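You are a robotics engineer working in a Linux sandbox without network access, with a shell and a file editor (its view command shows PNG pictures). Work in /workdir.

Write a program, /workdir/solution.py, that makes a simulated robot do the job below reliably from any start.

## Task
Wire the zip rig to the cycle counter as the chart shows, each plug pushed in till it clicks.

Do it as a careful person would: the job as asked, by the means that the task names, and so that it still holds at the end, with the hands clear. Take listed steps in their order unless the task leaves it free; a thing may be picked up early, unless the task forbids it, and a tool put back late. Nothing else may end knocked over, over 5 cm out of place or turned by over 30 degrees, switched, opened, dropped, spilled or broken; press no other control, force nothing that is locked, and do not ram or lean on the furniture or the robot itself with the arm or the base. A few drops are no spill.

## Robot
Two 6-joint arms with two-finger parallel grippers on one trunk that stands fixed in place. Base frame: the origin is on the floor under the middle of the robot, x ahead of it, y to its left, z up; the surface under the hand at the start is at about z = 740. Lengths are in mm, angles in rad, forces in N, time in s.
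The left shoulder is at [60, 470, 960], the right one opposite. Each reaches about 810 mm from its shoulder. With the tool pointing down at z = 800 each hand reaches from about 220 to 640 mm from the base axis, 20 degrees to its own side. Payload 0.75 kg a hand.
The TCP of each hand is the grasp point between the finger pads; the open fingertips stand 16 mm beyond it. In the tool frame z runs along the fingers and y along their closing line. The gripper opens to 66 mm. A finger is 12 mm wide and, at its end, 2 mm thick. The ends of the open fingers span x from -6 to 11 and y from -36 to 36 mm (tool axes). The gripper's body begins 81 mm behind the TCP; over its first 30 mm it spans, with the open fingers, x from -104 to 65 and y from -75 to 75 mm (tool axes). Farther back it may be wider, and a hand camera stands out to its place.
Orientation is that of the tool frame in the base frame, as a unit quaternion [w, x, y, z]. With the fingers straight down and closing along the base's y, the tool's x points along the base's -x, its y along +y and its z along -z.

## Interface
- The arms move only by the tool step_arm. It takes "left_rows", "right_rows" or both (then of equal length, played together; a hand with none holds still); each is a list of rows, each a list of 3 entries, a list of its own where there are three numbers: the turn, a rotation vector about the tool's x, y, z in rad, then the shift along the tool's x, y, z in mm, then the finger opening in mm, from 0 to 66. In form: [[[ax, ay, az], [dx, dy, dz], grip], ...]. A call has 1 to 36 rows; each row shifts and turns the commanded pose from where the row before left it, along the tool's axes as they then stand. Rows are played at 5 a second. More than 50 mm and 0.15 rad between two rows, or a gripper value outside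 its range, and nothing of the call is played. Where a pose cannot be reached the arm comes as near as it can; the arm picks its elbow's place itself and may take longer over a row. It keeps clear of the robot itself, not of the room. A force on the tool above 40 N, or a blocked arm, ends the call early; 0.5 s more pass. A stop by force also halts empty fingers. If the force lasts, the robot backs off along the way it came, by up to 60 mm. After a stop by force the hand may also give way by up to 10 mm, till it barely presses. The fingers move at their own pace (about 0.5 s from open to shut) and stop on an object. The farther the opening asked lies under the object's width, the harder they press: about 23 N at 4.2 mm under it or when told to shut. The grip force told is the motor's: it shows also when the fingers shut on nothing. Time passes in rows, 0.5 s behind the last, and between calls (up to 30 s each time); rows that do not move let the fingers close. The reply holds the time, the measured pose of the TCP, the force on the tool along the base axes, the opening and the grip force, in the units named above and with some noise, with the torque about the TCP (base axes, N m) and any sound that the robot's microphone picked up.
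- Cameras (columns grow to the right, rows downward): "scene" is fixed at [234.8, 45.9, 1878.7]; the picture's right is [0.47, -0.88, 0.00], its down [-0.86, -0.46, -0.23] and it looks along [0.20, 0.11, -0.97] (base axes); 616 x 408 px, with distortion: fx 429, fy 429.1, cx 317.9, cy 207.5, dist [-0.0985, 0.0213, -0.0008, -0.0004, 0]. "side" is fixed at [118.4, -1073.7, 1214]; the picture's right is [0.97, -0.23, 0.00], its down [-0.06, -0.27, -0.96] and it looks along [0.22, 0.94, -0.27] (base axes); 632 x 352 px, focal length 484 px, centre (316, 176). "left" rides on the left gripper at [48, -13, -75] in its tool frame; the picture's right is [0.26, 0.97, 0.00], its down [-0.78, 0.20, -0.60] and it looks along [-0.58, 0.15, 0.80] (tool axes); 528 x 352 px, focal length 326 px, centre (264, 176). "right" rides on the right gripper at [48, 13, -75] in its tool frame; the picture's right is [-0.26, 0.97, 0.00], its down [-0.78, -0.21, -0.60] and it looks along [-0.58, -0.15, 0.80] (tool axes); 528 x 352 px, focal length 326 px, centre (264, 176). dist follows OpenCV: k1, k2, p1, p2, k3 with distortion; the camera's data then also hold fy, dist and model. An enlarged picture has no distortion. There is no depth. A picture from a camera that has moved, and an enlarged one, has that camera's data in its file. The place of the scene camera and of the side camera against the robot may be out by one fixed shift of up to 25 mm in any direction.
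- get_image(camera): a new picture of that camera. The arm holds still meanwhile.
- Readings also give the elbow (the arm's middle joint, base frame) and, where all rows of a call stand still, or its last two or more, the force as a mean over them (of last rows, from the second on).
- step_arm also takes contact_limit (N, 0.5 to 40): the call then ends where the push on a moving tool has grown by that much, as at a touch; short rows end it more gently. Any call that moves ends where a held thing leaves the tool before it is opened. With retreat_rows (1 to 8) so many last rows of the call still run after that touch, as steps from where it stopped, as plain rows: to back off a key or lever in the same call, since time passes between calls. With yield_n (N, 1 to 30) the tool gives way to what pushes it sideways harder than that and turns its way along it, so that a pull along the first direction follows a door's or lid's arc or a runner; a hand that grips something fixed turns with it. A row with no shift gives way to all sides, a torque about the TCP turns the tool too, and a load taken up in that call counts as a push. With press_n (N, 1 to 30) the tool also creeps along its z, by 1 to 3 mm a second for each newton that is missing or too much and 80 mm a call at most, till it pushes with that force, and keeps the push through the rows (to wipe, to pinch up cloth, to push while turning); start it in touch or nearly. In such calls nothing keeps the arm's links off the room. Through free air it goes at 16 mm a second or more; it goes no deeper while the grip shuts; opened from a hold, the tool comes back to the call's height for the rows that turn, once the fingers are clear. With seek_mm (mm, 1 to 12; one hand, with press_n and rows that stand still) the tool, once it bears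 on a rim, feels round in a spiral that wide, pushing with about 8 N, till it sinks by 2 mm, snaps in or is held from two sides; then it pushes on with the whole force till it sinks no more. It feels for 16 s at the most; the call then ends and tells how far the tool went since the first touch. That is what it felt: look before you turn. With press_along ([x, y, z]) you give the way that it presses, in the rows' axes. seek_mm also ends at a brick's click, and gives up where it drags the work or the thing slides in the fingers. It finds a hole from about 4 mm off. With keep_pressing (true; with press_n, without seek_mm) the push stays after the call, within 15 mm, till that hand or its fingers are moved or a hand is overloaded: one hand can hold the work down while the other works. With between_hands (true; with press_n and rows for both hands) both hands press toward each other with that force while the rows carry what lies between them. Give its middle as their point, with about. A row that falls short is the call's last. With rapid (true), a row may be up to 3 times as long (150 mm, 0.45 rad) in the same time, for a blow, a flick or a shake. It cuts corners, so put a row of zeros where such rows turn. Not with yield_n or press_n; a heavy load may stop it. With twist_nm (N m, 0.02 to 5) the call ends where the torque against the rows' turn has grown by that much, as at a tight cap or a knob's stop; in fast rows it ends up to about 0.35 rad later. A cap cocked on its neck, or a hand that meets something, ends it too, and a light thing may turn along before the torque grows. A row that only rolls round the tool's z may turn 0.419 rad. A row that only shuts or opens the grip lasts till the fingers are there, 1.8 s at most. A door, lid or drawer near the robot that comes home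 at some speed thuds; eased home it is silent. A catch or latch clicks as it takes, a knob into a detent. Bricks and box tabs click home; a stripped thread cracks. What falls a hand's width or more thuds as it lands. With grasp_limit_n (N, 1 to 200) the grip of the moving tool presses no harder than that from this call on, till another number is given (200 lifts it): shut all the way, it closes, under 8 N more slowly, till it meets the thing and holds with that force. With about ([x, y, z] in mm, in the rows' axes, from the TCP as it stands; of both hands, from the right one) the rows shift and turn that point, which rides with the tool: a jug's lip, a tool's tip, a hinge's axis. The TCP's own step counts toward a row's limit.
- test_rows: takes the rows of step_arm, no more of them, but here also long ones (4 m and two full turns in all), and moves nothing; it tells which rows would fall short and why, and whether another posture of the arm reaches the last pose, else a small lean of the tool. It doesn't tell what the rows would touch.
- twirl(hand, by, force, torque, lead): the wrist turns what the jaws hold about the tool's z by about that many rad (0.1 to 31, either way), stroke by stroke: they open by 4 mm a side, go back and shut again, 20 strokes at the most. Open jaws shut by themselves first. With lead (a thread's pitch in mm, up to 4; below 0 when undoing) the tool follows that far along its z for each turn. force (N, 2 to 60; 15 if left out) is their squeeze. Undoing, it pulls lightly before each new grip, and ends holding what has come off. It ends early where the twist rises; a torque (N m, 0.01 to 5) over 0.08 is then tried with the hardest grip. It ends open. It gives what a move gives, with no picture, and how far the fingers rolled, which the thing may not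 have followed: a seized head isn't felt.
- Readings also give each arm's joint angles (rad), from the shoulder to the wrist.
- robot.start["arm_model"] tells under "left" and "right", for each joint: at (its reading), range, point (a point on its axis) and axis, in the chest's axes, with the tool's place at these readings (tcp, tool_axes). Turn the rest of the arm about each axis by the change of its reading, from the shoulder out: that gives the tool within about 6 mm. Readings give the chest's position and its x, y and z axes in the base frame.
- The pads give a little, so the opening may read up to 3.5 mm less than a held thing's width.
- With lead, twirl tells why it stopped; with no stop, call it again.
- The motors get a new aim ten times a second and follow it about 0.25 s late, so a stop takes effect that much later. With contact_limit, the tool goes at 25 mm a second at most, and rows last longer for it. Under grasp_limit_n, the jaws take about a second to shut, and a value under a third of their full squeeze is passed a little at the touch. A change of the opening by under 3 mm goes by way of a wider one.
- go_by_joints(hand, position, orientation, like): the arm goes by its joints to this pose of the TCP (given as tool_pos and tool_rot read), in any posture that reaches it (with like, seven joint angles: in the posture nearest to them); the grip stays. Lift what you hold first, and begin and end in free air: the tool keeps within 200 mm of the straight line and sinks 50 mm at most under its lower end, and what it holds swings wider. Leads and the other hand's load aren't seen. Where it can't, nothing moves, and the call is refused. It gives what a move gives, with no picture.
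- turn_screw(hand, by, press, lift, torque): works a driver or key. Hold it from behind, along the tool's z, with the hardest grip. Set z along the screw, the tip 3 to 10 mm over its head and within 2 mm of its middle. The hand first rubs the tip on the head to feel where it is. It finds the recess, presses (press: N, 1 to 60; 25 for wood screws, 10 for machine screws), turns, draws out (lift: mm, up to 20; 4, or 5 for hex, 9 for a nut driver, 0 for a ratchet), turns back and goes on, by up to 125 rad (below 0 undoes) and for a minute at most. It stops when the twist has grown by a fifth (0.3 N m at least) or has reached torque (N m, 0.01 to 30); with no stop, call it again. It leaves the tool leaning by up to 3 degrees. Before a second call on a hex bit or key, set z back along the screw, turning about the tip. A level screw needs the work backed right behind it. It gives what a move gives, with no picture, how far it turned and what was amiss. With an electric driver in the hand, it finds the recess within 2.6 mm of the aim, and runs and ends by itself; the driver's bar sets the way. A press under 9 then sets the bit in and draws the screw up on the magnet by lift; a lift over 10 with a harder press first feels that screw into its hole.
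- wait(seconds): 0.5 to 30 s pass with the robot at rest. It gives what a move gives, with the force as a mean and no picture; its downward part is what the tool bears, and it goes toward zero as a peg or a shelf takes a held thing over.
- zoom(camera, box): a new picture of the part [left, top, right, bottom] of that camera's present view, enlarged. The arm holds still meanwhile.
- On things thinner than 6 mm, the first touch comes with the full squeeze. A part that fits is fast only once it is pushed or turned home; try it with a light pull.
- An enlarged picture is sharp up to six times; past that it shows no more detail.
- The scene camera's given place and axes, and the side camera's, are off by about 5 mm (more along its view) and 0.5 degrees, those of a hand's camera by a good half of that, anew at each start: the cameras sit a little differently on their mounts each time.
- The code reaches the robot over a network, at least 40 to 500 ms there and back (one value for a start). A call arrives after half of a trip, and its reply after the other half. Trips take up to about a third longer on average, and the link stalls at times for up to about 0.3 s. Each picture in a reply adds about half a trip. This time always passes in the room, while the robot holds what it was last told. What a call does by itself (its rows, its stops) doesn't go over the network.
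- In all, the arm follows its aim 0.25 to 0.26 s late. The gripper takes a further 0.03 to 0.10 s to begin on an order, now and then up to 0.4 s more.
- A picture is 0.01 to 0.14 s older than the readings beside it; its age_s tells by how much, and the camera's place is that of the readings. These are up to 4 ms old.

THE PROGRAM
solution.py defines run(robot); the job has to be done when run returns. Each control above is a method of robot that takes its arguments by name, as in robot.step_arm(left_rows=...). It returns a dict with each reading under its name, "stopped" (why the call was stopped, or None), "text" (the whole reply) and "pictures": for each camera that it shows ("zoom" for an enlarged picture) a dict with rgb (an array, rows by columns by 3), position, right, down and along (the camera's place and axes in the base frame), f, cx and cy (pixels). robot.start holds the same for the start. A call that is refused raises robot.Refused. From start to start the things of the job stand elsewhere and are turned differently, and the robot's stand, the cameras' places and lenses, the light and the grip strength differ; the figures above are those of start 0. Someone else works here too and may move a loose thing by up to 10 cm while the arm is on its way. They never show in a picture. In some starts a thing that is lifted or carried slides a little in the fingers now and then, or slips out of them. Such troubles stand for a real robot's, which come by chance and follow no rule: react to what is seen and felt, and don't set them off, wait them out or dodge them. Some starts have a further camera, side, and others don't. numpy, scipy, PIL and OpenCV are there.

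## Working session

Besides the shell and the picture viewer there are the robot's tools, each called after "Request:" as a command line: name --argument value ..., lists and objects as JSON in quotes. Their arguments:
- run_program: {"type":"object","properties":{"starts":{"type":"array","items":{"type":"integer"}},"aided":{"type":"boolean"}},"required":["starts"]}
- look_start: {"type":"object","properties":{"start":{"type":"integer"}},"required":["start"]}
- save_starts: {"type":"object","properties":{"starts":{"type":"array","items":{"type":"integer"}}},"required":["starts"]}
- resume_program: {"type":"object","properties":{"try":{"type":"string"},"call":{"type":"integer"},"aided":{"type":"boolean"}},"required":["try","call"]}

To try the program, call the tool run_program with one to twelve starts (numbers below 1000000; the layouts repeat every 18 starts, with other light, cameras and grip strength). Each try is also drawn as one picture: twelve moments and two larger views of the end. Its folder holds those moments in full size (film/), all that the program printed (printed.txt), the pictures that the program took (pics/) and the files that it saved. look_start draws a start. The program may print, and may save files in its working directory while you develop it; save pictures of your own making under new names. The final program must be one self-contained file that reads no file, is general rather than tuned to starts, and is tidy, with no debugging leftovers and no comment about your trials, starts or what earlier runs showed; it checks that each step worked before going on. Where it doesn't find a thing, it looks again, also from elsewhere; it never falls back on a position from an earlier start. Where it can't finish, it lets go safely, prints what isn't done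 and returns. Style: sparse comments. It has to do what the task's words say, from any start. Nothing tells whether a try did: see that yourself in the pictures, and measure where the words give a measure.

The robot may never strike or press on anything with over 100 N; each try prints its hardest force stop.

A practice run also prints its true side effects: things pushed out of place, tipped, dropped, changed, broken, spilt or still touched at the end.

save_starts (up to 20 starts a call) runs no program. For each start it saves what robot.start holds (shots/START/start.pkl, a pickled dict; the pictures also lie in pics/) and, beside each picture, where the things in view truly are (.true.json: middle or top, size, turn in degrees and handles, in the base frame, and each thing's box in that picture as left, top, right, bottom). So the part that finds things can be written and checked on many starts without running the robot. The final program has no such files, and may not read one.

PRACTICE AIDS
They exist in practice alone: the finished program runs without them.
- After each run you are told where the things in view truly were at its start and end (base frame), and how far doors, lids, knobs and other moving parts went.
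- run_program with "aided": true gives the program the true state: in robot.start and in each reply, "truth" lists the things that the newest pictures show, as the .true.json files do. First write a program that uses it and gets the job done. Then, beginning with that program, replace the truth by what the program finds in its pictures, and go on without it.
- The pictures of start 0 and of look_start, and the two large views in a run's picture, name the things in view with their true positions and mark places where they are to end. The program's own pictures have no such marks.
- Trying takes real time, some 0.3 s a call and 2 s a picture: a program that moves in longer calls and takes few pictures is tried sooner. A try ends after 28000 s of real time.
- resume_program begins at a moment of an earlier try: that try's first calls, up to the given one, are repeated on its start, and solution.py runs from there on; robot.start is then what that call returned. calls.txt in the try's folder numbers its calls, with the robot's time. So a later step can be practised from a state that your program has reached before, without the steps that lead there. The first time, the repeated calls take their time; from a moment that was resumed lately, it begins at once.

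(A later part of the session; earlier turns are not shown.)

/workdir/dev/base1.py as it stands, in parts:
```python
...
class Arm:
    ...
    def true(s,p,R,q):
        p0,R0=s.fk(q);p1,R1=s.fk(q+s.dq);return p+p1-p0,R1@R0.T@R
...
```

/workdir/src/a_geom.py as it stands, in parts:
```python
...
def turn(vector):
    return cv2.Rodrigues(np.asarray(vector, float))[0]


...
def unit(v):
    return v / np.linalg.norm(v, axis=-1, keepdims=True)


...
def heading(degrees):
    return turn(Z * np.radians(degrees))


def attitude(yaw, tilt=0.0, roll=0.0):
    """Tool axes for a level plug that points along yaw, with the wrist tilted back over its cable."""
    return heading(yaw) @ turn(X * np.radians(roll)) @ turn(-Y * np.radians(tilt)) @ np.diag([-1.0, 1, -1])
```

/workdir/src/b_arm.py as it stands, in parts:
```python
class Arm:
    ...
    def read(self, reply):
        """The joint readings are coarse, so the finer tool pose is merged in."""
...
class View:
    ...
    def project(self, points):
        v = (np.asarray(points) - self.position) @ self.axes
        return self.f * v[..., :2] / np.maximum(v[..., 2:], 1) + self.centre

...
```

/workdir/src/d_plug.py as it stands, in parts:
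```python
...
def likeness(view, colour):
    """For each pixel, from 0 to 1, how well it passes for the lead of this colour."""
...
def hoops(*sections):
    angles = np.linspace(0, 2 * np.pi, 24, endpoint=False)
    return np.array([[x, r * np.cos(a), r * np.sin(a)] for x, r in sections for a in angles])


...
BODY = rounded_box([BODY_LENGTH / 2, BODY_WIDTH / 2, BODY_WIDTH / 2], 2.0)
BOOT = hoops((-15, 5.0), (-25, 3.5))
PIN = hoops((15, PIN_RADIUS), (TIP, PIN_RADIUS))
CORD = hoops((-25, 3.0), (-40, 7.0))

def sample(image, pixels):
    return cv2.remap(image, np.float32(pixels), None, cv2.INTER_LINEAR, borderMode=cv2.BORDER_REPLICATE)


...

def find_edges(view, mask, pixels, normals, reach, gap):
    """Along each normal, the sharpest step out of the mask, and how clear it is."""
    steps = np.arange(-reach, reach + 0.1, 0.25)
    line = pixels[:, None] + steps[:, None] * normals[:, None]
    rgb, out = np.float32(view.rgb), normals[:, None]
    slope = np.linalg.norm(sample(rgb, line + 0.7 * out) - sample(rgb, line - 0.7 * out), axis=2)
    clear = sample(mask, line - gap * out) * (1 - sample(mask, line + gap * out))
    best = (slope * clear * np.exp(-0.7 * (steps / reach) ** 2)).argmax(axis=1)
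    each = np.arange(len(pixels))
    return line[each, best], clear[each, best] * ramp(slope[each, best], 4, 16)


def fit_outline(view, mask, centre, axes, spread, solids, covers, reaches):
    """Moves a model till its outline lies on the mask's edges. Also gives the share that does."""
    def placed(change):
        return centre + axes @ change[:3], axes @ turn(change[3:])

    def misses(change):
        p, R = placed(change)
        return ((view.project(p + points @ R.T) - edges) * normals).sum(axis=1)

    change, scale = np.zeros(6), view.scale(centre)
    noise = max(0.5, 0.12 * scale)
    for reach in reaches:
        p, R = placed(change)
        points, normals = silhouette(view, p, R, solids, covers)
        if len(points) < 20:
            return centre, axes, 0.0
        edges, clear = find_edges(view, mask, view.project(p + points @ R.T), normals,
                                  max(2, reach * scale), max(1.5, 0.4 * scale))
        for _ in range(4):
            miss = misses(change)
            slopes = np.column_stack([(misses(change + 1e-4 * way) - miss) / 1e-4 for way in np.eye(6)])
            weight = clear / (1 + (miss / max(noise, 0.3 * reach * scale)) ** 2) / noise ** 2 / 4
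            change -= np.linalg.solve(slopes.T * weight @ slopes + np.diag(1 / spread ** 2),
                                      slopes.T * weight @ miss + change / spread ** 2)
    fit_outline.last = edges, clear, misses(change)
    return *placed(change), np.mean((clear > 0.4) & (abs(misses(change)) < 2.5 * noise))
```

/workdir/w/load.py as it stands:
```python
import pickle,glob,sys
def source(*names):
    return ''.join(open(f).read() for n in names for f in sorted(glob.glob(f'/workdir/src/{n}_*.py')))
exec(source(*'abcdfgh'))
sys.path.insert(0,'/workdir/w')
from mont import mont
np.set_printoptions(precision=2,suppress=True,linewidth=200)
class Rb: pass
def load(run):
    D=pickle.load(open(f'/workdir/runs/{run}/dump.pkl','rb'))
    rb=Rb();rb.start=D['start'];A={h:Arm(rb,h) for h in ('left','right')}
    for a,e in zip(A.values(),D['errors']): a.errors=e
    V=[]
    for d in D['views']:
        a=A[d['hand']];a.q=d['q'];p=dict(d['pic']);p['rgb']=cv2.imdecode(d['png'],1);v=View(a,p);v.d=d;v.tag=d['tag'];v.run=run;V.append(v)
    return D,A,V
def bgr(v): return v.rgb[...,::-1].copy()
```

View /workdir/w/m.png

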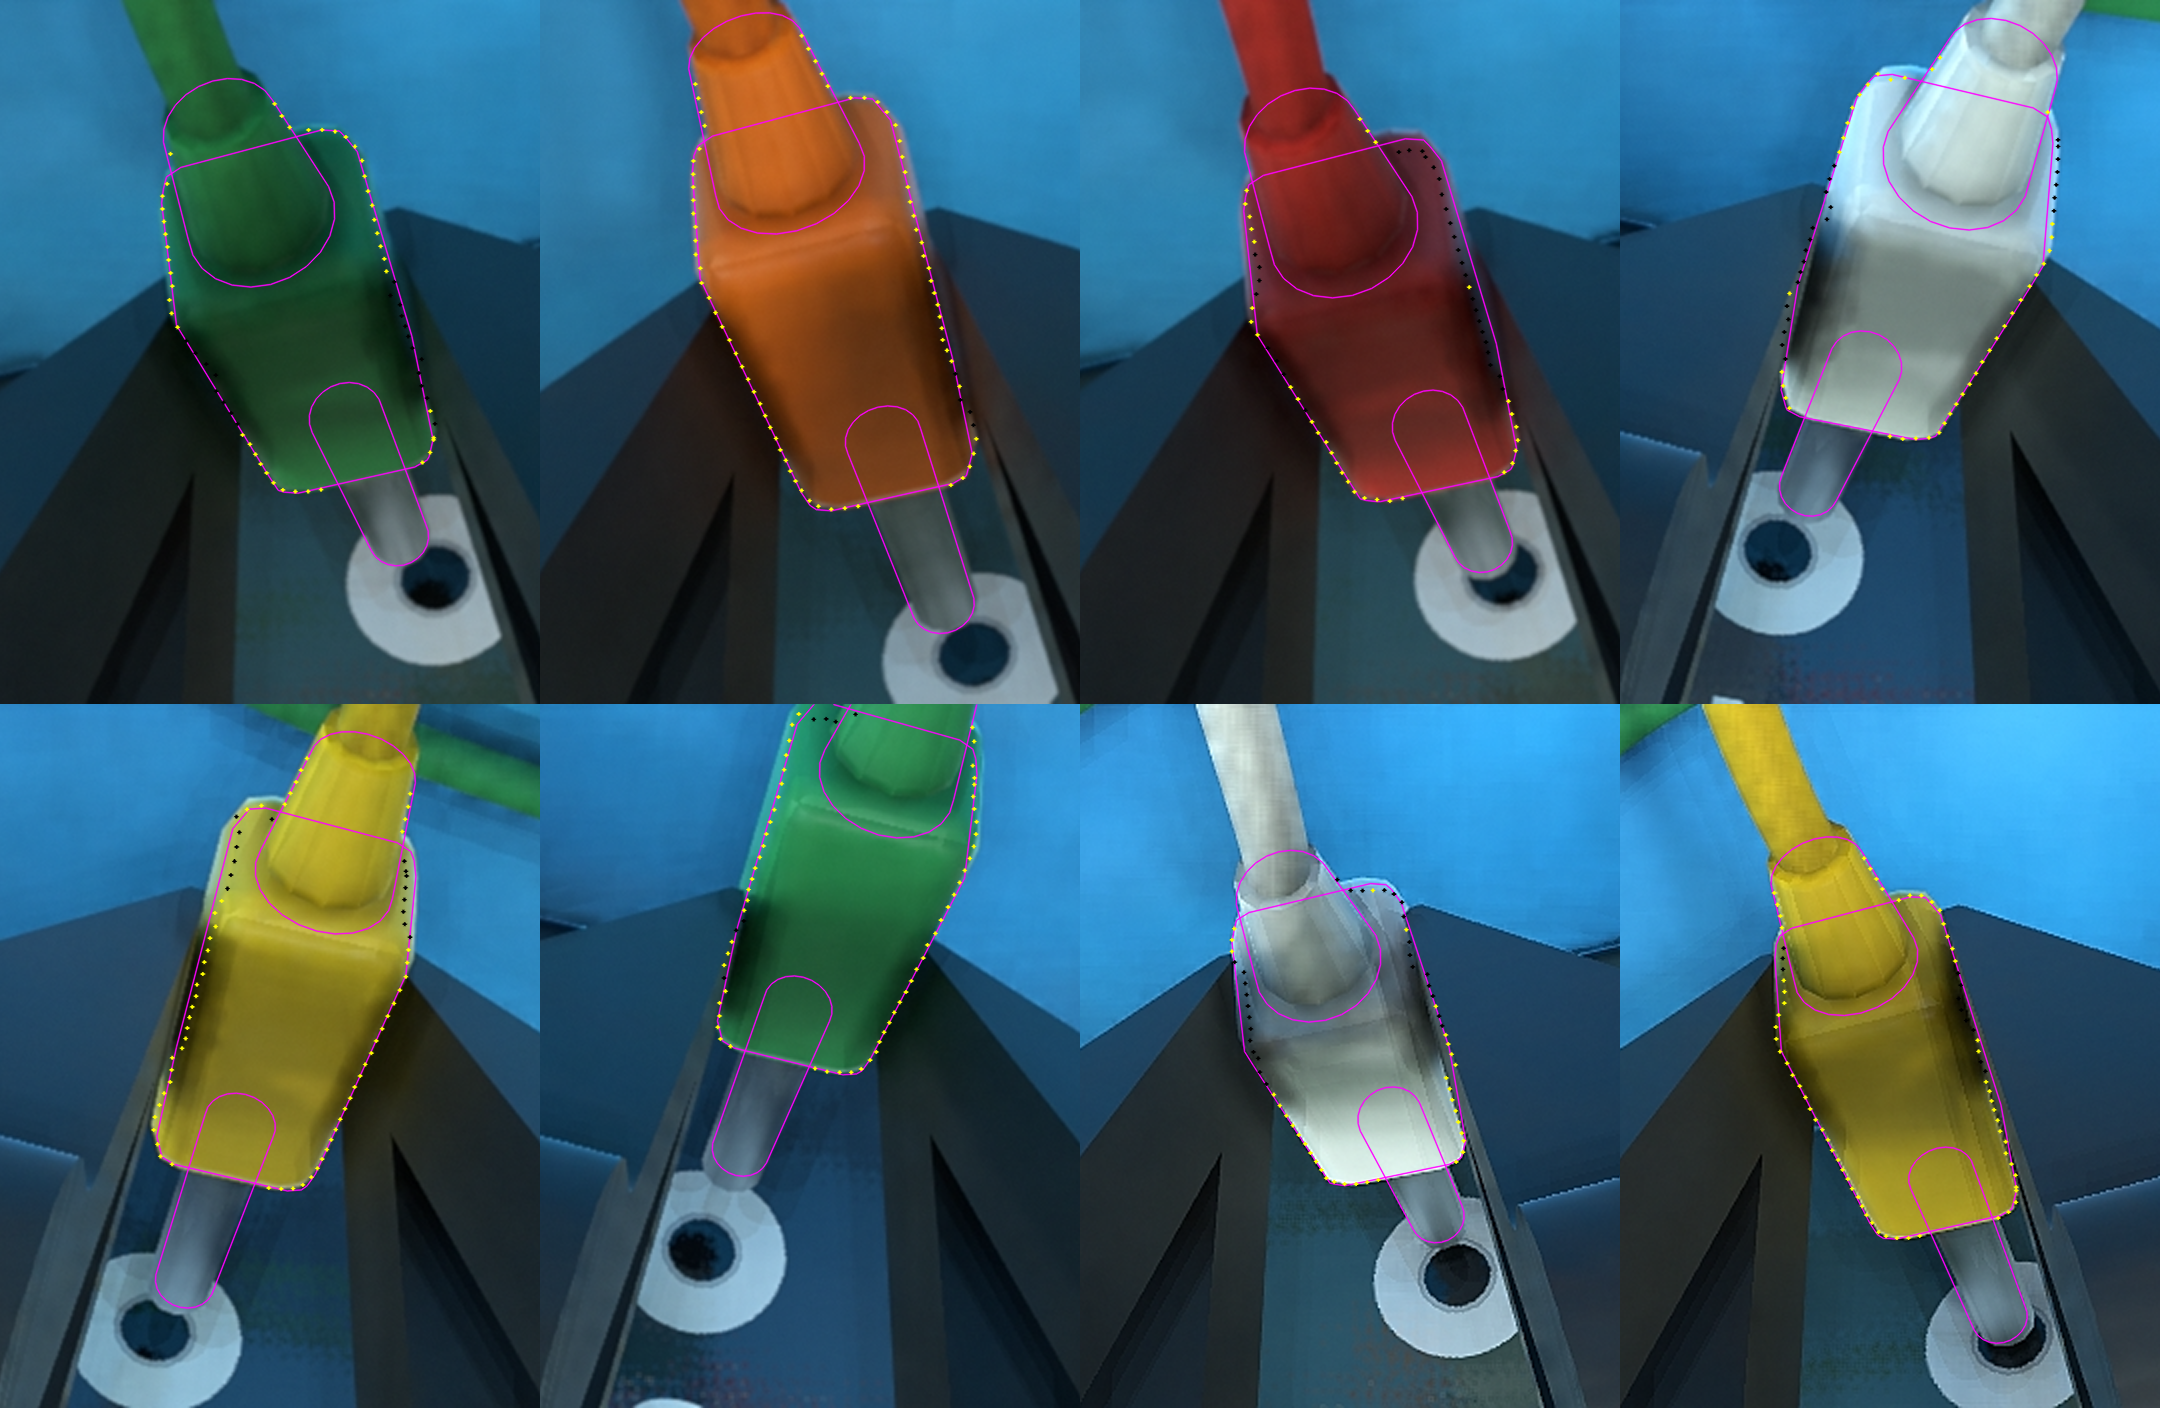

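```bash
cd /workdir; python3 - <<'E'
s=open('src/d_plug.py').read()
s=s.replace("""    clear = sample(mask, line - gap * out) * (1 - sample(mask, line + gap * out))
""","""    within = np.max([sample(mask, line - k * gap * out) for k in range(1, depth + 1)], axis=0)
    clear = within * (1 - sample(mask, line + gap * out))
""")
s=s.replace("def find_edges(view, mask, pixels, normals, reach, gap):","def find_edges(view, mask, pixels, normals, reach, gap, depth):")
s=s.replace("max(2, reach * scale), max(1.5, 0.4 * scale))","max(2, reach * scale), max(1.5, 0.4 * scale), int(np.clip(1.6 * scale, 1, 6)))")
s=s.replace("BOOT = hoops((-15, 5.0), (-25, 3.5))","BOOT = hoops((-15, 4.4), (-25, 3.3))")
s=s.replace("CORD = hoops((-25, 3.0), (-40, 7.0))","CORD = hoops((-25, 2.3), (-33, 3.5))")
open('src/d_plug.py','w').write(s)
E
python3 w/p1.py
```

```text
018_start1 right green 0.81 [ 3.27 -1.26 -2.18] [0.11 0.13 0.1 ] world [ 478.67 -169.67  776.85] [ 0.02 -0.47] (array([ 477., -172.,  779.]), 0.0, 90) 0.02
018_start1 right orange 0.91 [-0.7  -1.2  -1.56] [-0.21  2.25 -0.49] world [ 475.37 -168.49  778.03] [ 0.07 -2.15] (array([ 476., -171.,  780.]), 0.0, 90) 0.02
018_start1 right red 0.68 [ 3.49 -1.23 -2.16] [-0.06 -2.17  0.56] world [ 479.34 -168.74  777.85] [0.69 1.99] (array([ 477., -171.,  781.]), 0.0, 91) 0.03
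018_start6 left white 0.89 [-1.52  0.77 -1.97] [-0.67  0.29  0.44] world [534.17 283.28 776.69] [-0.65 -0.43] (array([525., 290., 779.]), 0.0, 90) 0.03
018_start6 left yellow 0.97 [ 1.65  0.76 -2.36] [0.49 0.21 1.54] world [538.42 372.51 777.5 ] [ 0.36 -0.36] (array([528., 380., 780.]), 1.0, 90) 0.02
018_start6 left green 0.84 [-1.48  0.78 -9.35] [ 0.56 -1.62  1.43] world [534.98 327.99 770.35] [0.45 1.61] (array([525., 335., 773.]), 0.0, 95) 0.02
018_start6 right white 0.85 [12.8  -0.23 -5.72] [ 0.23  0.25 -0.51] world [541.53 -29.85 772.42] [-1.61 -0.42] (array([535., -20., 776.]), -1.0, 88) 0.02
018_start6 right yellow 0.88 [12.01  0.19 -4.98] [-1.25 -1.45  0.45] world [541.36 -29.57 774.92] [-0.76  1.04] (array([536., -20., 779.]), 1.0, 90) 0.02
018_start6 right orange 0.77 [11.58  0.28 -1.24] [-0.62 -0.69  0.05] world [540.45 -29.36 777.49] [-1.03  0.77] (array([535., -20., 781.]), 1.0, 91) 0.02
018_start12 left white 0.82 [ 3.84  1.39 -3.69] [ 0.45 -1.51  0.9 ] world [484.26 191.52 776.38] [1.   1.31] (array([479., 192., 779.]), 1.0, 91) 0.03
018_start12 left yellow 0.93 [ 3.84  1.2  -2.  ] [ 1.33 -2.89  0.06] world [484.26 279.86 778.29] [-0.26  2.98] (array([479., 280., 782.]), 0.0, 93) 0.02
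018_start12 left orange 0.9 [ 1.63  1.56 -2.51] [0.66 0.5  0.23] world [482.77 235.72 777.34] [-0.02 -0.49] (array([477., 236., 781.]), 0.0, 89) 0.02
018_start12 right white 0.39 [21.63 -1.34 -8.33] [ -4.44 -50.95   2.13] world [ 499.27 -122.31  779.67] [ 5.33 50.74] (array([ 485., -118.,  782.]), -1.0, 91) 0.03
018_start12 right green 0.79 [ 8.09  0.83 -1.64] [0.45 1.7  0.2 ] world [ 488.78 -121.03  778.19] [ 0.16 -1.67] (array([ 483., -119.,  781.]), 0.0, 90) 0.02
018_start12 right orange 0.95 [ 9.23  0.04 -2.66] [ 0.71  0.89 -0.36] world [ 490.16 -122.11  776.55] [-0.47 -0.95] (array([ 484., -119.,  779.]), 0.0, 90) 0.02
```

View /workdir/w/m.png

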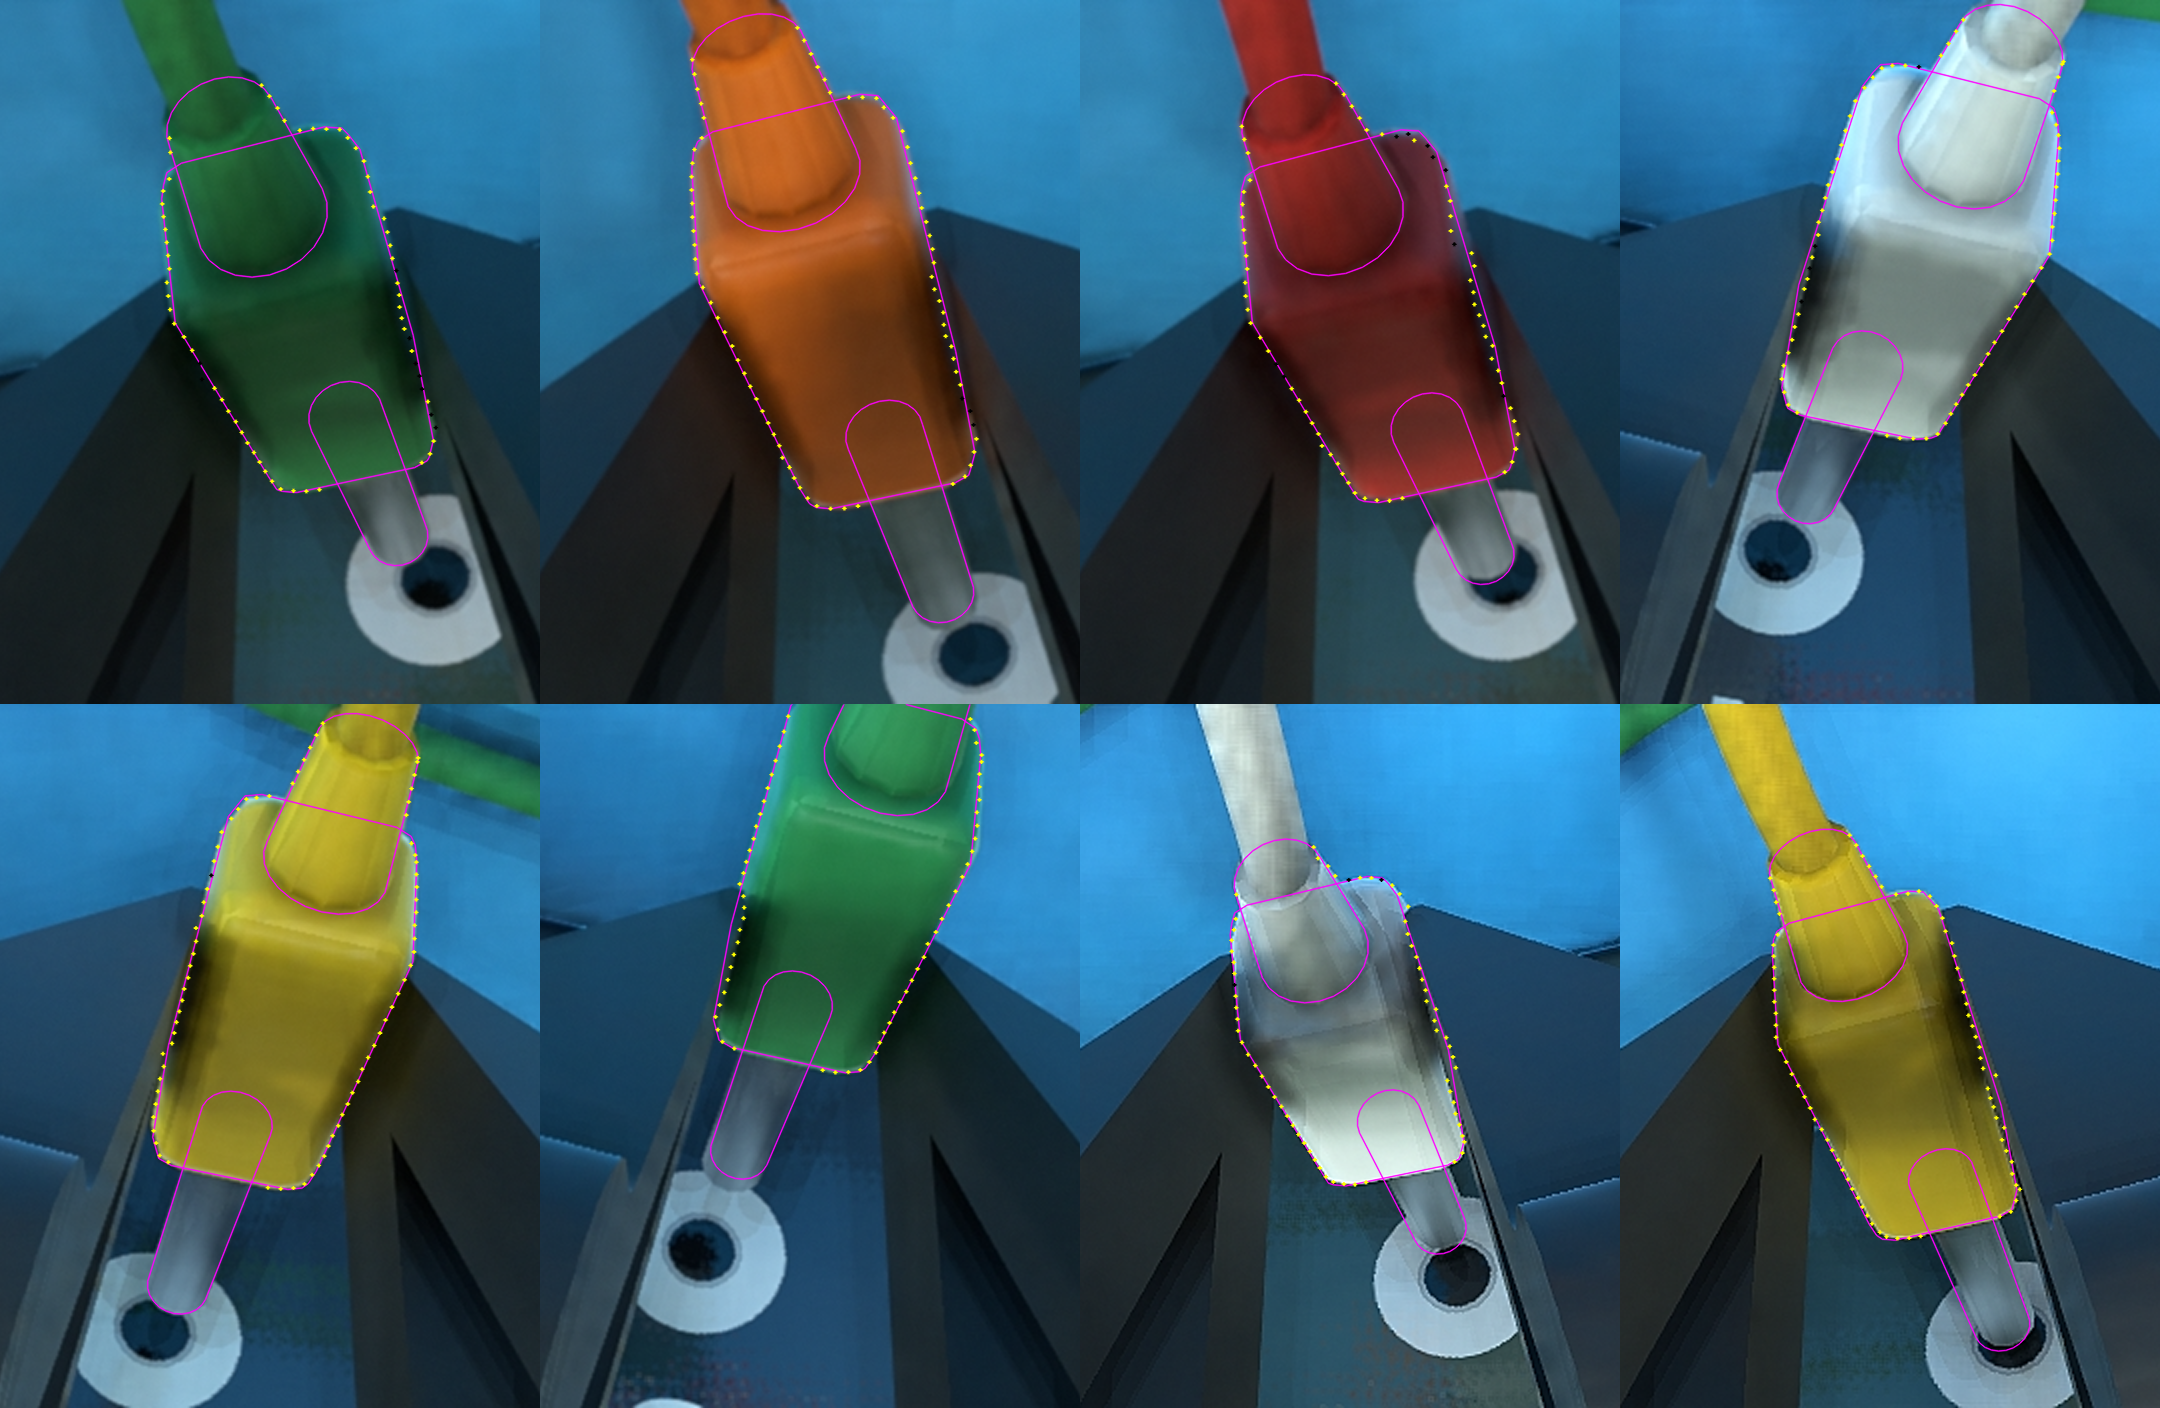

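```bash
cd /workdir; python3 -c "
import json,glob
f=glob.glob('shots/0/*.true.json')+glob.glob('shots/0/*/*.true.json');print(f)
d=json.load(open([x for x in f if 'scene' in x][0]))
d=d if isinstance(d,list) else d.get('things',d)
for t in d: print(t)
" | cut -c1-260 | head -24
cat > w/p2.py <<'E'
exec(open('/workdir/w/p1.py').read().split("if __name__")[0])
for r in ('018_start1','018_start6','018_start12'):
    D,A,V=load(r)
    print(r,D['panels'],[e[6:9] for e in D['errors']])
    for v in V:
        if v.tag.startswith(('pre','above')):
            c=v.tag.split()[1]
            tr=[t for t in v.d['truth'] if t[0]==c and np.linalg.norm(t[1]-v.tcp)<120]
            if not tr: continue
            A0=heading(tr[0][2]);c0=tr[0][1]-10*A0[:,0]
            m=likeness(v,c)
            p,R,s=fit_outline(v,m,c0,A0,np.array([10,10,.1,.03,.03,.2]),[BODY,BOOT],[PIN,CORD],(10,8,6,4,2,1,.6))
            p2,R2,s2=fit_outline(v,m,p,R,np.array([10,10,10,.01,.01,.2]),[BODY,BOOT],[PIN,CORD],(2,1,.6))
            print(v.d['hand'],v.tag,round(s,2),p-c0,round(s2,2),p2-c0,np.linalg.norm(p2-v.position)/np.linalg.norm(p-v.position))
E
python3 w/p2.py
```

```text
['shots/0/pics/000_side.true.json', 'shots/0/pics/000_scene.true.json', 'shots/0/pics/000_right.true.json', 'shots/0/pics/000_left.true.json']
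{'name': 'red lead', 'centre': [449.0, 62.0, 744.0], 'corners': [[500.0, -233.0, 747.0], [407.0, 357.0, 747.0], [407.0, 357.0, 747.0], [500.0, -233.0, 747.0]], 'top_z': 747.0, 'box': [251, 199, 465, 273]}
{'name': 'red plug', 'centre': [402.0, 390.0, 747.0], 'size': [14.0, 14.0, 70.0], 'yaw': 9.0, 'tilt': 90, 'foot_top_z': [740.0, 754.0], 'box': [228, 190, 252, 199]}
{'name': 'red plug', 'centre': [505.0, -265.0, 747.0], 'size': [14.0, 14.0, 70.0], 'yaw': -171.0, 'tilt': 90, 'foot_top_z': [740.0, 754.0], 'box': [464, 271, 490, 282]}
{'name': 'yellow lead', 'centre': [342.0, 285.0, 743.0], 'corners': [[384.0, 582.0, 747.0], [384.0, 582.0, 747.0], [303.0, -12.0, 748.0], [303.0, -12.0, 748.0]], 'top_z': 748.0, 'box': [210, 195, 356, 300]}
{'name': 'yellow plug', 'centre': [388.0, 615.0, 747.0], 'size': [14.0, 14.0, 70.0], 'yaw': -8.0, 'tilt': 90, 'foot_top_z': [740.0, 754.0], 'box': [158, 153, 176, 166]}
{'name': 'yellow plug', 'centre': [298.0, -45.0, 747.0], 'size': [14.0, 14.0, 70.0], 'yaw': 173.0, 'tilt': 88, 'foot_top_z': [739.0, 755.0], 'box': [354, 298, 378, 316]}
{'name': 'green lead', 'centre': [455.0, 216.0, 743.0], 'corners': [[453.0, 512.0, 747.0], [453.0, 512.0, 747.0], [429.0, -81.0, 747.0], [429.0, -81.0, 747.0]], 'top_z': 747.0, 'box': [259, 175, 348, 237]}
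{'name': 'green plug', 'centre': [451.0, 545.0, 747.0], 'size': [14.0, 14.0, 70.0], 'yaw': 3.0, 'tilt': 90, 'foot_top_z': [740.0, 754.0]}
{'name': 'green plug', 'centre': [432.0, -114.0, 747.0], 'size': [14.0, 14.0, 70.0], 'yaw': -174.0, 'tilt': 90, 'foot_top_z': [740.0, 754.0]}
{'name': 'white lead', 'centre': [303.0, 101.0, 743.0], 'corners': [[345.0, -196.0, 747.0], [263.0, 398.0, 747.0], [263.0, 398.0, 747.0], [345.0, -196.0, 747.0]], 'top_z': 747.0, 'box': [210, 238, 375, 302]}
{'name': 'white plug', 'centre': [258.0, 430.0, 747.0], 'size': [14.0, 14.0, 70.0], 'yaw': 8.0, 'tilt': 90, 'foot_top_z': [740.0, 754.0], 'box': [186, 228, 211, 240]}
{'name': 'white plug', 'centre': [349.0, -229.0, 747.0], 'size': [14.0, 14.0, 70.0], 'yaw': -172.0, 'tilt': 90, 'foot_top_z': [740.0, 754.0], 'box': [433, 318, 453, 330]}
{'name': 'orange lead', 'centre': [508.0, 246.0, 743.0], 'corners': [[517.0, -53.0, 747.0], [527.0, 545.0, 747.0], [527.0, 545.0, 747.0], [517.0, -53.0, 747.0]], 'top_z': 747.0, 'box': [215, 131, 385, 226]}
{'name': 'orange plug', 'centre': [529.0, 578.0, 747.0], 'size': [14.0, 14.0, 70.0], 'yaw': -4.0, 'tilt': 90, 'foot_top_z': [740.0, 754.0], 'box': [195, 119, 217, 133]}
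{'name': 'orange plug', 'centre': [522.0, -85.0, 747.0], 'size': [14.0, 14.0, 70.0], 'yaw': -171.0, 'tilt': 90, 'foot_top_z': [740.0, 754.0], 'box': [409, 233, 431, 244]}
018_start1 [(np.float64(516.7900629063464), np.float64(187.64771138967038), np.float64(0.41014225078459354)), (np.float64(518.9881099224834), np.float64(-122.1297851496031), np.float64(0.29510688419769954))] [array([-0.57, -3.26, -3.05]), array([ 1.25, -2.39,  1.4 ])]
left above white 1.0 [-6.92  2.6  -0.02] 1.0 [-7.26  4.72 -2.04] 1.0214697611564783
left pre white 0.91 [-6.95  3.28 -0.04] 0.89 [-7.37  5.47 -1.98] 1.024641904807731
left above green 0.8 [-6.36  4.08 -0.02] 0.95 [-7.1   6.67 -5.16] 1.0405328163568377
left pre green 0.75 [-6.45  4.41 -0.03] 0.9 [-7.3   7.22 -4.58] 1.0439483900568989
left above orange 1.0 [-6.65  2.86 -0.02] 1.0 [-7.22  6.39 -3.31] 1.0353577704241528
left pre orange 1.0 [-6.68  3.44 -0.05] 0.99 [-7.03  5.48 -1.98] 1.0233564478786923
right above green 0.94 [-2.92  3.75 -0.01] 0.95 [-3.7   1.47 -2.41] 1.02645569105232
right pre green 0.8 [-2.98  2.44 -0.04] 0.87 [-3.83 -0.02 -2.19] 1.030579103727433
right above orange 0.99 [-1.25  3.15 -0.01] 1.0 [-1.69  1.11 -2.42] 1.0238969877793669
right pre orange 0.91 [-1.52  1.42 -0.03] 1.0 [-1.95  0.28 -2.05] 1.0207724895978465
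right above red 1.0 [-2.44  2.98 -0.01] 1.0 [-3.14  0.11 -2.8 ] 1.031626128640239
right pre red 0.84 [-2.64  1.06 -0.05] 0.94 [-3.14 -0.77 -2.06] 1.024752376667478
018_start6 [(np.float64(579.3938473121352), np.float64(325.88392839362854), np.float64(-0.9549961015648012)), (np.float64(572.9190093657921), np.float64(16.059444952328743), np.float64(-0.9455372972064771))] [array([ 0.39, -1.56, -3.65]), array([ 1.3 ,  2.42, -4.55])]
left above white 1.0 [ 9.07 -3.83 -0.  ] 1.0 [ 8.93 -2.68 -1.14] 1.012183647366289
left pre white 0.91 [ 9.32 -2.49 -0.03] 0.97 [ 9.19 -1.39 -1.33] 1.0148073478338777
left above yellow 1.0 [ 6.42 -3.83 -0.01] 1.0 [ 6.24 -2.59 -1.64] 1.015476405097544
left pre yellow 0.83 [ 7.14 -2.38 -0.02] 0.86 [ 7.1  -1.69 -1.6 ] 1.0142959292212264
left above green 1.0 [ 7.94 -7.69 -0.01] 1.0 [ 7.44 -5.06 -2.91] 1.030387188623665
left pre green 0.87 [ 7.52 -5.41 -0.02] 1.0 [ 6.96 -3.42 -2.94] 1.03099632514185
right above white 0.76 [-1.3  -5.53 -0.01] 0.86 [-1.48 -8.58 -2.51] 1.0280506752820464
right pre white 0.75 [-1.17 -5.96 -0.02] 0.83 [-1.49 -8.94 -2.06] 1.0294416254845282
right above yellow 0.0 [0. 0. 0.] 0.0 [0. 0. 0.] 1.0
right pre yellow 0.78 [-3.43 -6.79 -0.02] 0.89 [-4.03 -8.84 -3.07] 1.0287950697118142
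right above orange 0.88 [-3.73 -7.79 -0.02] 0.99 [ -4.6  -10.17  -2.96] 1.0272845251337723
right pre orange 0.86 [-3.94 -7.92 -0.04] 0.93 [ -4.68 -10.02  -2.19] 1.0246473674361327
018_start12 [(np.float64(523.5258413899817), np.float64(233.56543968568064), np.float64(-0.0664258345460131)), (np.float64(523.9524526296465), np.float64(-76.8514989617339), np.float64(-0.039574563719999865))] [array([ 0.84, -2.8 , -4.63]), array([-1.37, -1.78, -1.12])]
left above white 1.0 [ 1.38 -1.6  -0.01] 1.0 [ 1.01  0.18 -1.61] 1.0178209620786924
left pre white 0.92 [ 1.29 -0.35 -0.04] 0.94 [ 0.97  0.87 -1.4 ] 1.015749163056155
left above yellow 0.96 [ 1.28 -1.42 -0.01] 0.97 [ 1.11  0.39 -2.31] 1.021317447818706
left pre yellow 0.88 [ 1.5  -0.19 -0.03] 0.98 [ 1.29  1.2  -2.53] 1.023751096021222
left above orange 1.0 [ 1.42 -1.78 -0.01] 1.0 [ 1.26 -0.05 -1.56] 1.017250986626194
left pre orange 0.95 [ 1.36 -0.36 -0.04] 1.0 [ 1.18  0.84 -1.42] 1.0154818742272882
right above white 1.0 [ 2.34 -2.66 -0.01] 1.0 [ 1.91 -4.4  -1.7 ] 1.018723130511364
right pre white 0.79 [ 1.8  -4.3  -0.03] 0.84 [ 1.54 -5.29 -1.12] 1.0126275590755756
right above green 0.87 [ 2.12 -3.45 -0.01] 0.98 [ 2.18 -5.26 -3.42] 1.0277157363207623
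right pre green 0.88 [ 2.   -3.48 -0.02] 0.99 [ 1.89 -5.14 -3.03] 1.0284207809197767
right above orange 1.0 [ 1.85 -2.47 -0.01] 1.0 [ 1.11 -4.93 -2.35] 1.026790101343552
right pre orange 0.95 [ 1.4  -4.29 -0.03] 1.0 [ 0.81 -5.99 -2.25] 1.023898869108188
```

```bash
cd /workdir; cat > w/p3.py <<'E'
exec(open('/workdir/w/p1.py').read().split("if __name__")[0])
from scipy.sparse import lil_matrix
items=[]
for r in ('018_start1','018_start6','018_start12'):
    D,A,V=load(r)
    for v in V:
        if v.tag.startswith(('pre','above')):
            c=v.tag.split()[1]
            tr=[t for t in v.d['truth'] if t[0]==c and np.linalg.norm(t[1]-v.tcp)<120]
            if not tr: continue
            A0=heading(tr[0][2]);c0=tr[0][1]-10*A0[:,0]
            m=likeness(v,c)
            p,R,s=fit_outline(v,m,c0,A0,np.array([10,10,.1,.03,.03,.2]),[BODY,BOOT],[PIN,CORD],(10,8,6,4,2,1,.6))
            p,R,s=fit_outline(v,m,p,R,np.array([10,10,10,.01,.01,.2]),[BODY,BOOT],[PIN,CORD],(2,1,.6))
            if s>.8: e,cl,_=fit_outline.last;items.append((v,p,R,e[cl>.5],747,0))
        if v.tag.startswith('hand') and v.d['width']>5:
            c=v.tag[5:]
            c0=v.tcp+v.tool@v.d['g'];A0=v.tool@attitude(0,v.d['tilt']).T
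            p,R,s=fit_outline(v,likeness(v,c),c0,A0,np.array([5,1,5,.03,.2,.03]),[BODY,BOOT],[PIN,CORD],(6,4,2,1,.6))
            tr=[t for t in v.d['truth'] if t[0]==c and t[1][2]>765]
            if s>.7: e,cl,_=fit_outline.last;items.append((v,p,R,e[cl>.5],tr[0][1][2],1))
def box(h,w,hz,r,k):
    ways=np.array([[1,0,0],[0,1,0],[0,0,1],[k,k,0],[k,0,k],[0,k,k],[k*.816]*3])
    return np.array([(np.array([h,w,hz])-r+r*way)*sg for way in ways for sg in itertools.product((-1,1),repeat=3)])
def sd(px,e):
    h=cv2.convexHull(np.float32(px),returnPoints=False)[:,0];q=px[h];s=np.roll(q,-1,0)-q
    n=unit(s[:,::-1]*[1,-1]);return ((e[:,None]-q)*n).sum(2).max(1)
def res(x,split=False):
    B=box(*x[:5]);T=hoops((-x[0],x[5]),(-x[7],x[6]));out=[]
    for (v,p,R,e,z,hand),d in zip(items,x[9:].reshape(-1,6)):
        P=p+d[:3];Q=R@turn(d[3:]/50)
        r=np.minimum(sd(v.project(P+B@Q.T),e),sd(v.project(P+T@Q.T),e))+x[8]
        out.append(np.r_[r/(.8 if hand else .5)/2,(P[2]+10*Q[2,0]*hand-z)/.7,Q[2,0]/.02,Q[2,1]/.02])
    return out if split else np.concatenate(out)
x0=np.r_[15,7,7,2,.707,4.4,3.3,25,0,np.zeros(6*len(items))]
o=res(x0,True);S=lil_matrix((sum(map(len,o)),len(x0)));k=0
for i,r in enumerate(o): S[k:k+len(r),:9]=1;S[k:k+len(r),9+6*i:15+6*i]=1;k+=len(r)
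f=least_squares(res,x0,jac_sparsity=S,loss='cauchy',diff_step=None,max_nfev=60,x_scale='jac')
print(f.x[:9],f.cost)
for it,r in zip(items,res(f.x,True)): print(it[0].run,it[0].tag,np.median(abs(r[:-3])).round(2),r[-3:])
E
python3 w/p3.py
```

```text
[15.18  7.04  7.04  2.45  0.68  4.59  3.21 24.95  0.12] 246.75525762362807
018_start1 above white 0.1 [-2.5  -0.35 -0.15]
018_start1 pre white 0.1 [-2.64 -0.51  0.12]
018_start1 above green 0.12 [-7.59  0.06  0.5 ]
018_start1 pre green 0.11 [-6.65  0.1   0.49]
018_start1 above orange 0.05 [-4.29 -0.08 -0.33]
018_start1 pre orange 0.1 [-2.73 -0.62  0.39]
018_start1 above green 0.17 [-3.38 -0.25 -0.04]
018_start1 pre green 0.14 [-3.3  -0.57 -0.05]
018_start1 hand green 0.28 [-2.48  0.46  0.43]
018_start1 above orange 0.15 [-2.95 -0.24  0.14]
018_start1 pre orange 0.16 [-3.1  -0.19 -0.37]
018_start1 hand orange 0.31 [-2.13 -0.51 -0.13]
018_start1 above red 0.16 [-3.84 -0.16 -0.04]
018_start1 pre red 0.12 [-3.04 -1.75 -0.35]
018_start6 above white 0.07 [-0.89 -0.08 -0.26]
018_start6 pre white 0.13 [-1.84 -0.66 -0.55]
018_start6 hand white 0.15 [-2.52  0.29 -0.56]
018_start6 above yellow 0.15 [-1.86 -0.12  0.02]
018_start6 pre yellow 0.14 [-2.19 -0.13 -0.58]
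018_start6 hand yellow 0.15 [-2.82  0.37  0.45]
018_start6 above green 0.25 [-3.84 -0.16 -0.3 ]
018_start6 pre green 0.24 [-3.73 -0.51 -0.06]
018_start6 hand green 0.33 [-3.11  2.82  0.27]
018_start6 above white 0.12 [-3.53 -0.23  0.36]
018_start6 pre white 0.15 [-2.69 -0.3   0.29]
018_start6 hand white 0.39 [-4.57  0.33  0.4 ]
018_start6 pre yellow 0.18 [-4.32 -0.37  0.17]
018_start6 hand yellow 0.47 [-5.19  1.11  6.79]
018_start6 above orange 0.14 [-4.3   0.12  0.07]
018_start6 pre orange 0.15 [-3.14 -1.04  0.14]
018_start6 hand orange 0.52 [-4.5   1.33 -0.04]
018_start12 above white 0.13 [-1.99 -0.24  0.09]
018_start12 pre white 0.15 [-2.   -0.66 -0.19]
018_start12 hand white 0.2 [-3.03  1.99 -0.04]
018_start12 above yellow 0.1 [-3.05 -0.27 -0.67]
018_start12 pre yellow 0.15 [-3.39 -0.17 -0.06]
018_start12 hand yellow 0.25 [-4.51  3.53  1.15]
018_start12 above orange 0.09 [-1.74 -0.12  0.11]
018_start12 pre orange 0.13 [-2.04 -0.57  0.01]
018_start12 hand orange 0.33 [-4.56  0.29  0.11]
018_start12 above white 0.06 [-1.63 -0.08  0.11]
018_start12 pre white 0.13 [-1.73 -1.34  0.3 ]
018_start12 above green 0.22 [-4.22 -0.5  -1.44]
018_start12 pre green 0.23 [-4.28 -0.39 -0.12]
018_start12 hand green 0.24 [-3.39 -0.44  0.47]
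018_start12 above orange 0.17 [-3.06 -0.35  0.2 ]
018_start12 pre orange 0.15 [-3.08 -1.41  0.57]
018_start12 hand orange 0.26 [-2.8   0.09  0.78]
```

```bash
cd /workdir; python3 - <<'E'
s=open('w/p3.py').read()
s=s.replace("out.append(np.r_[r/(.8 if hand else .5)/2,","r=r/(.8 if hand else .5);r=np.sign(r)*np.sqrt(np.log1p(r*r))\n        out.append(np.r_[r/3,")
s=s.replace("loss='cauchy',diff_step=None,max_nfev=60,x_scale='jac'","max_nfev=80,x_scale='jac',tr_options=dict(atol=1e-10,btol=1e-10)")
open('w/p3.py','w').write(s)
E
time python3 w/p3.py
```

```text
[14.84  6.85  6.85  2.64  0.7   4.4   2.99 24.74 -0.06] 65.81597579779329
018_start1 above white 0.13 [ 0.48  0.05 -0.21]
018_start1 pre white 0.09 [ 0.16 -0.14  0.01]
018_start1 above green 0.2 [-0.76 -0.22  0.55]
018_start1 pre green 0.18 [-1.08 -0.41  0.49]
018_start1 above orange 0.05 [ 0.01 -0.07 -0.09]
018_start1 pre orange 0.08 [ 0.08 -0.1   0.04]
018_start1 above green 0.09 [-0.1  -0.07 -0.02]
018_start1 pre green 0.09 [-0.4  -0.24 -0.03]
018_start1 hand green 0.17 [ 0.16 -0.01  0.15]
018_start1 above orange 0.11 [0.31 0.03 0.12]
018_start1 pre orange 0.13 [ 0.04  0.06 -0.25]
018_start1 hand orange 0.12 [ 0.66 -0.06  0.08]
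018_start1 above red 0.09 [-0.12 -0.06 -0.09]
018_start1 pre red 0.09 [-0.54 -0.36 -0.1 ]
018_start6 above white 0.07 [ 0.21  0.05 -0.28]
018_start6 pre white 0.1 [ 0.54  0.08 -0.37]
018_start6 hand white 0.08 [ 0.41 -0.19 -0.19]
018_start6 above yellow 0.14 [ 0.34  0.08 -0.29]
018_start6 pre yellow 0.12 [ 0.54  0.13 -0.4 ]
018_start6 hand yellow 0.1 [0.43 0.06 0.27]
018_start6 above green 0.14 [-0.05 -0.04 -0.08]
018_start6 pre green 0.13 [-0.47 -0.15  0.11]
018_start6 hand green 0.19 [0.02 0.47 0.34]
018_start6 above white 0.07 [ 0.05 -0.    0.1 ]
018_start6 pre white 0.1 [ 0.08 -0.05  0.1 ]
018_start6 hand white 0.21 [-0.5  -0.32  0.12]
018_start6 pre yellow 0.1 [-0.22 -0.18 -0.05]
018_start6 hand yellow 0.36 [-0.09  0.01  0.47]
018_start6 above orange 0.1 [-0.08  0.04 -0.08]
018_start6 pre orange 0.1 [-0.27 -0.25  0.05]
018_start6 hand orange 0.2 [-0.42 -0.03 -0.06]
018_start12 above white 0.08 [ 0.21  0.04 -0.16]
018_start12 pre white 0.09 [ 0.36 -0.   -0.21]
018_start12 hand white 0.11 [0.41 0.41 0.14]
018_start12 above yellow 0.07 [ 0.32  0.01 -0.37]
018_start12 pre yellow 0.09 [0.13 0.02 0.06]
018_start12 hand yellow 0.2 [-0.29  0.55  0.51]
018_start12 above orange 0.1 [ 0.24  0.09 -0.15]
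018_start12 pre orange 0.08 [ 0.4   0.06 -0.09]
018_start12 hand orange 0.15 [-0.97 -0.33  0.13]
018_start12 above white 0.09 [0.18 0.02 0.24]
018_start12 pre white 0.1 [ 0.22 -0.07  0.28]
018_start12 above green 0.14 [-0.18 -0.07 -0.13]
018_start12 pre green 0.12 [-0.46 -0.15 -0.28]
018_start12 hand green 0.12 [-0.13 -0.34  0.18]
018_start12 above orange 0.13 [ 0.01 -0.08  0.12]
018_start12 pre orange 0.12 [-0.24 -0.36  0.31]
018_start12 hand orange 0.12 [ 0.05 -0.21  0.21]
real	0m4.605s
user	0m4.702s
sys	0m0.108s
```

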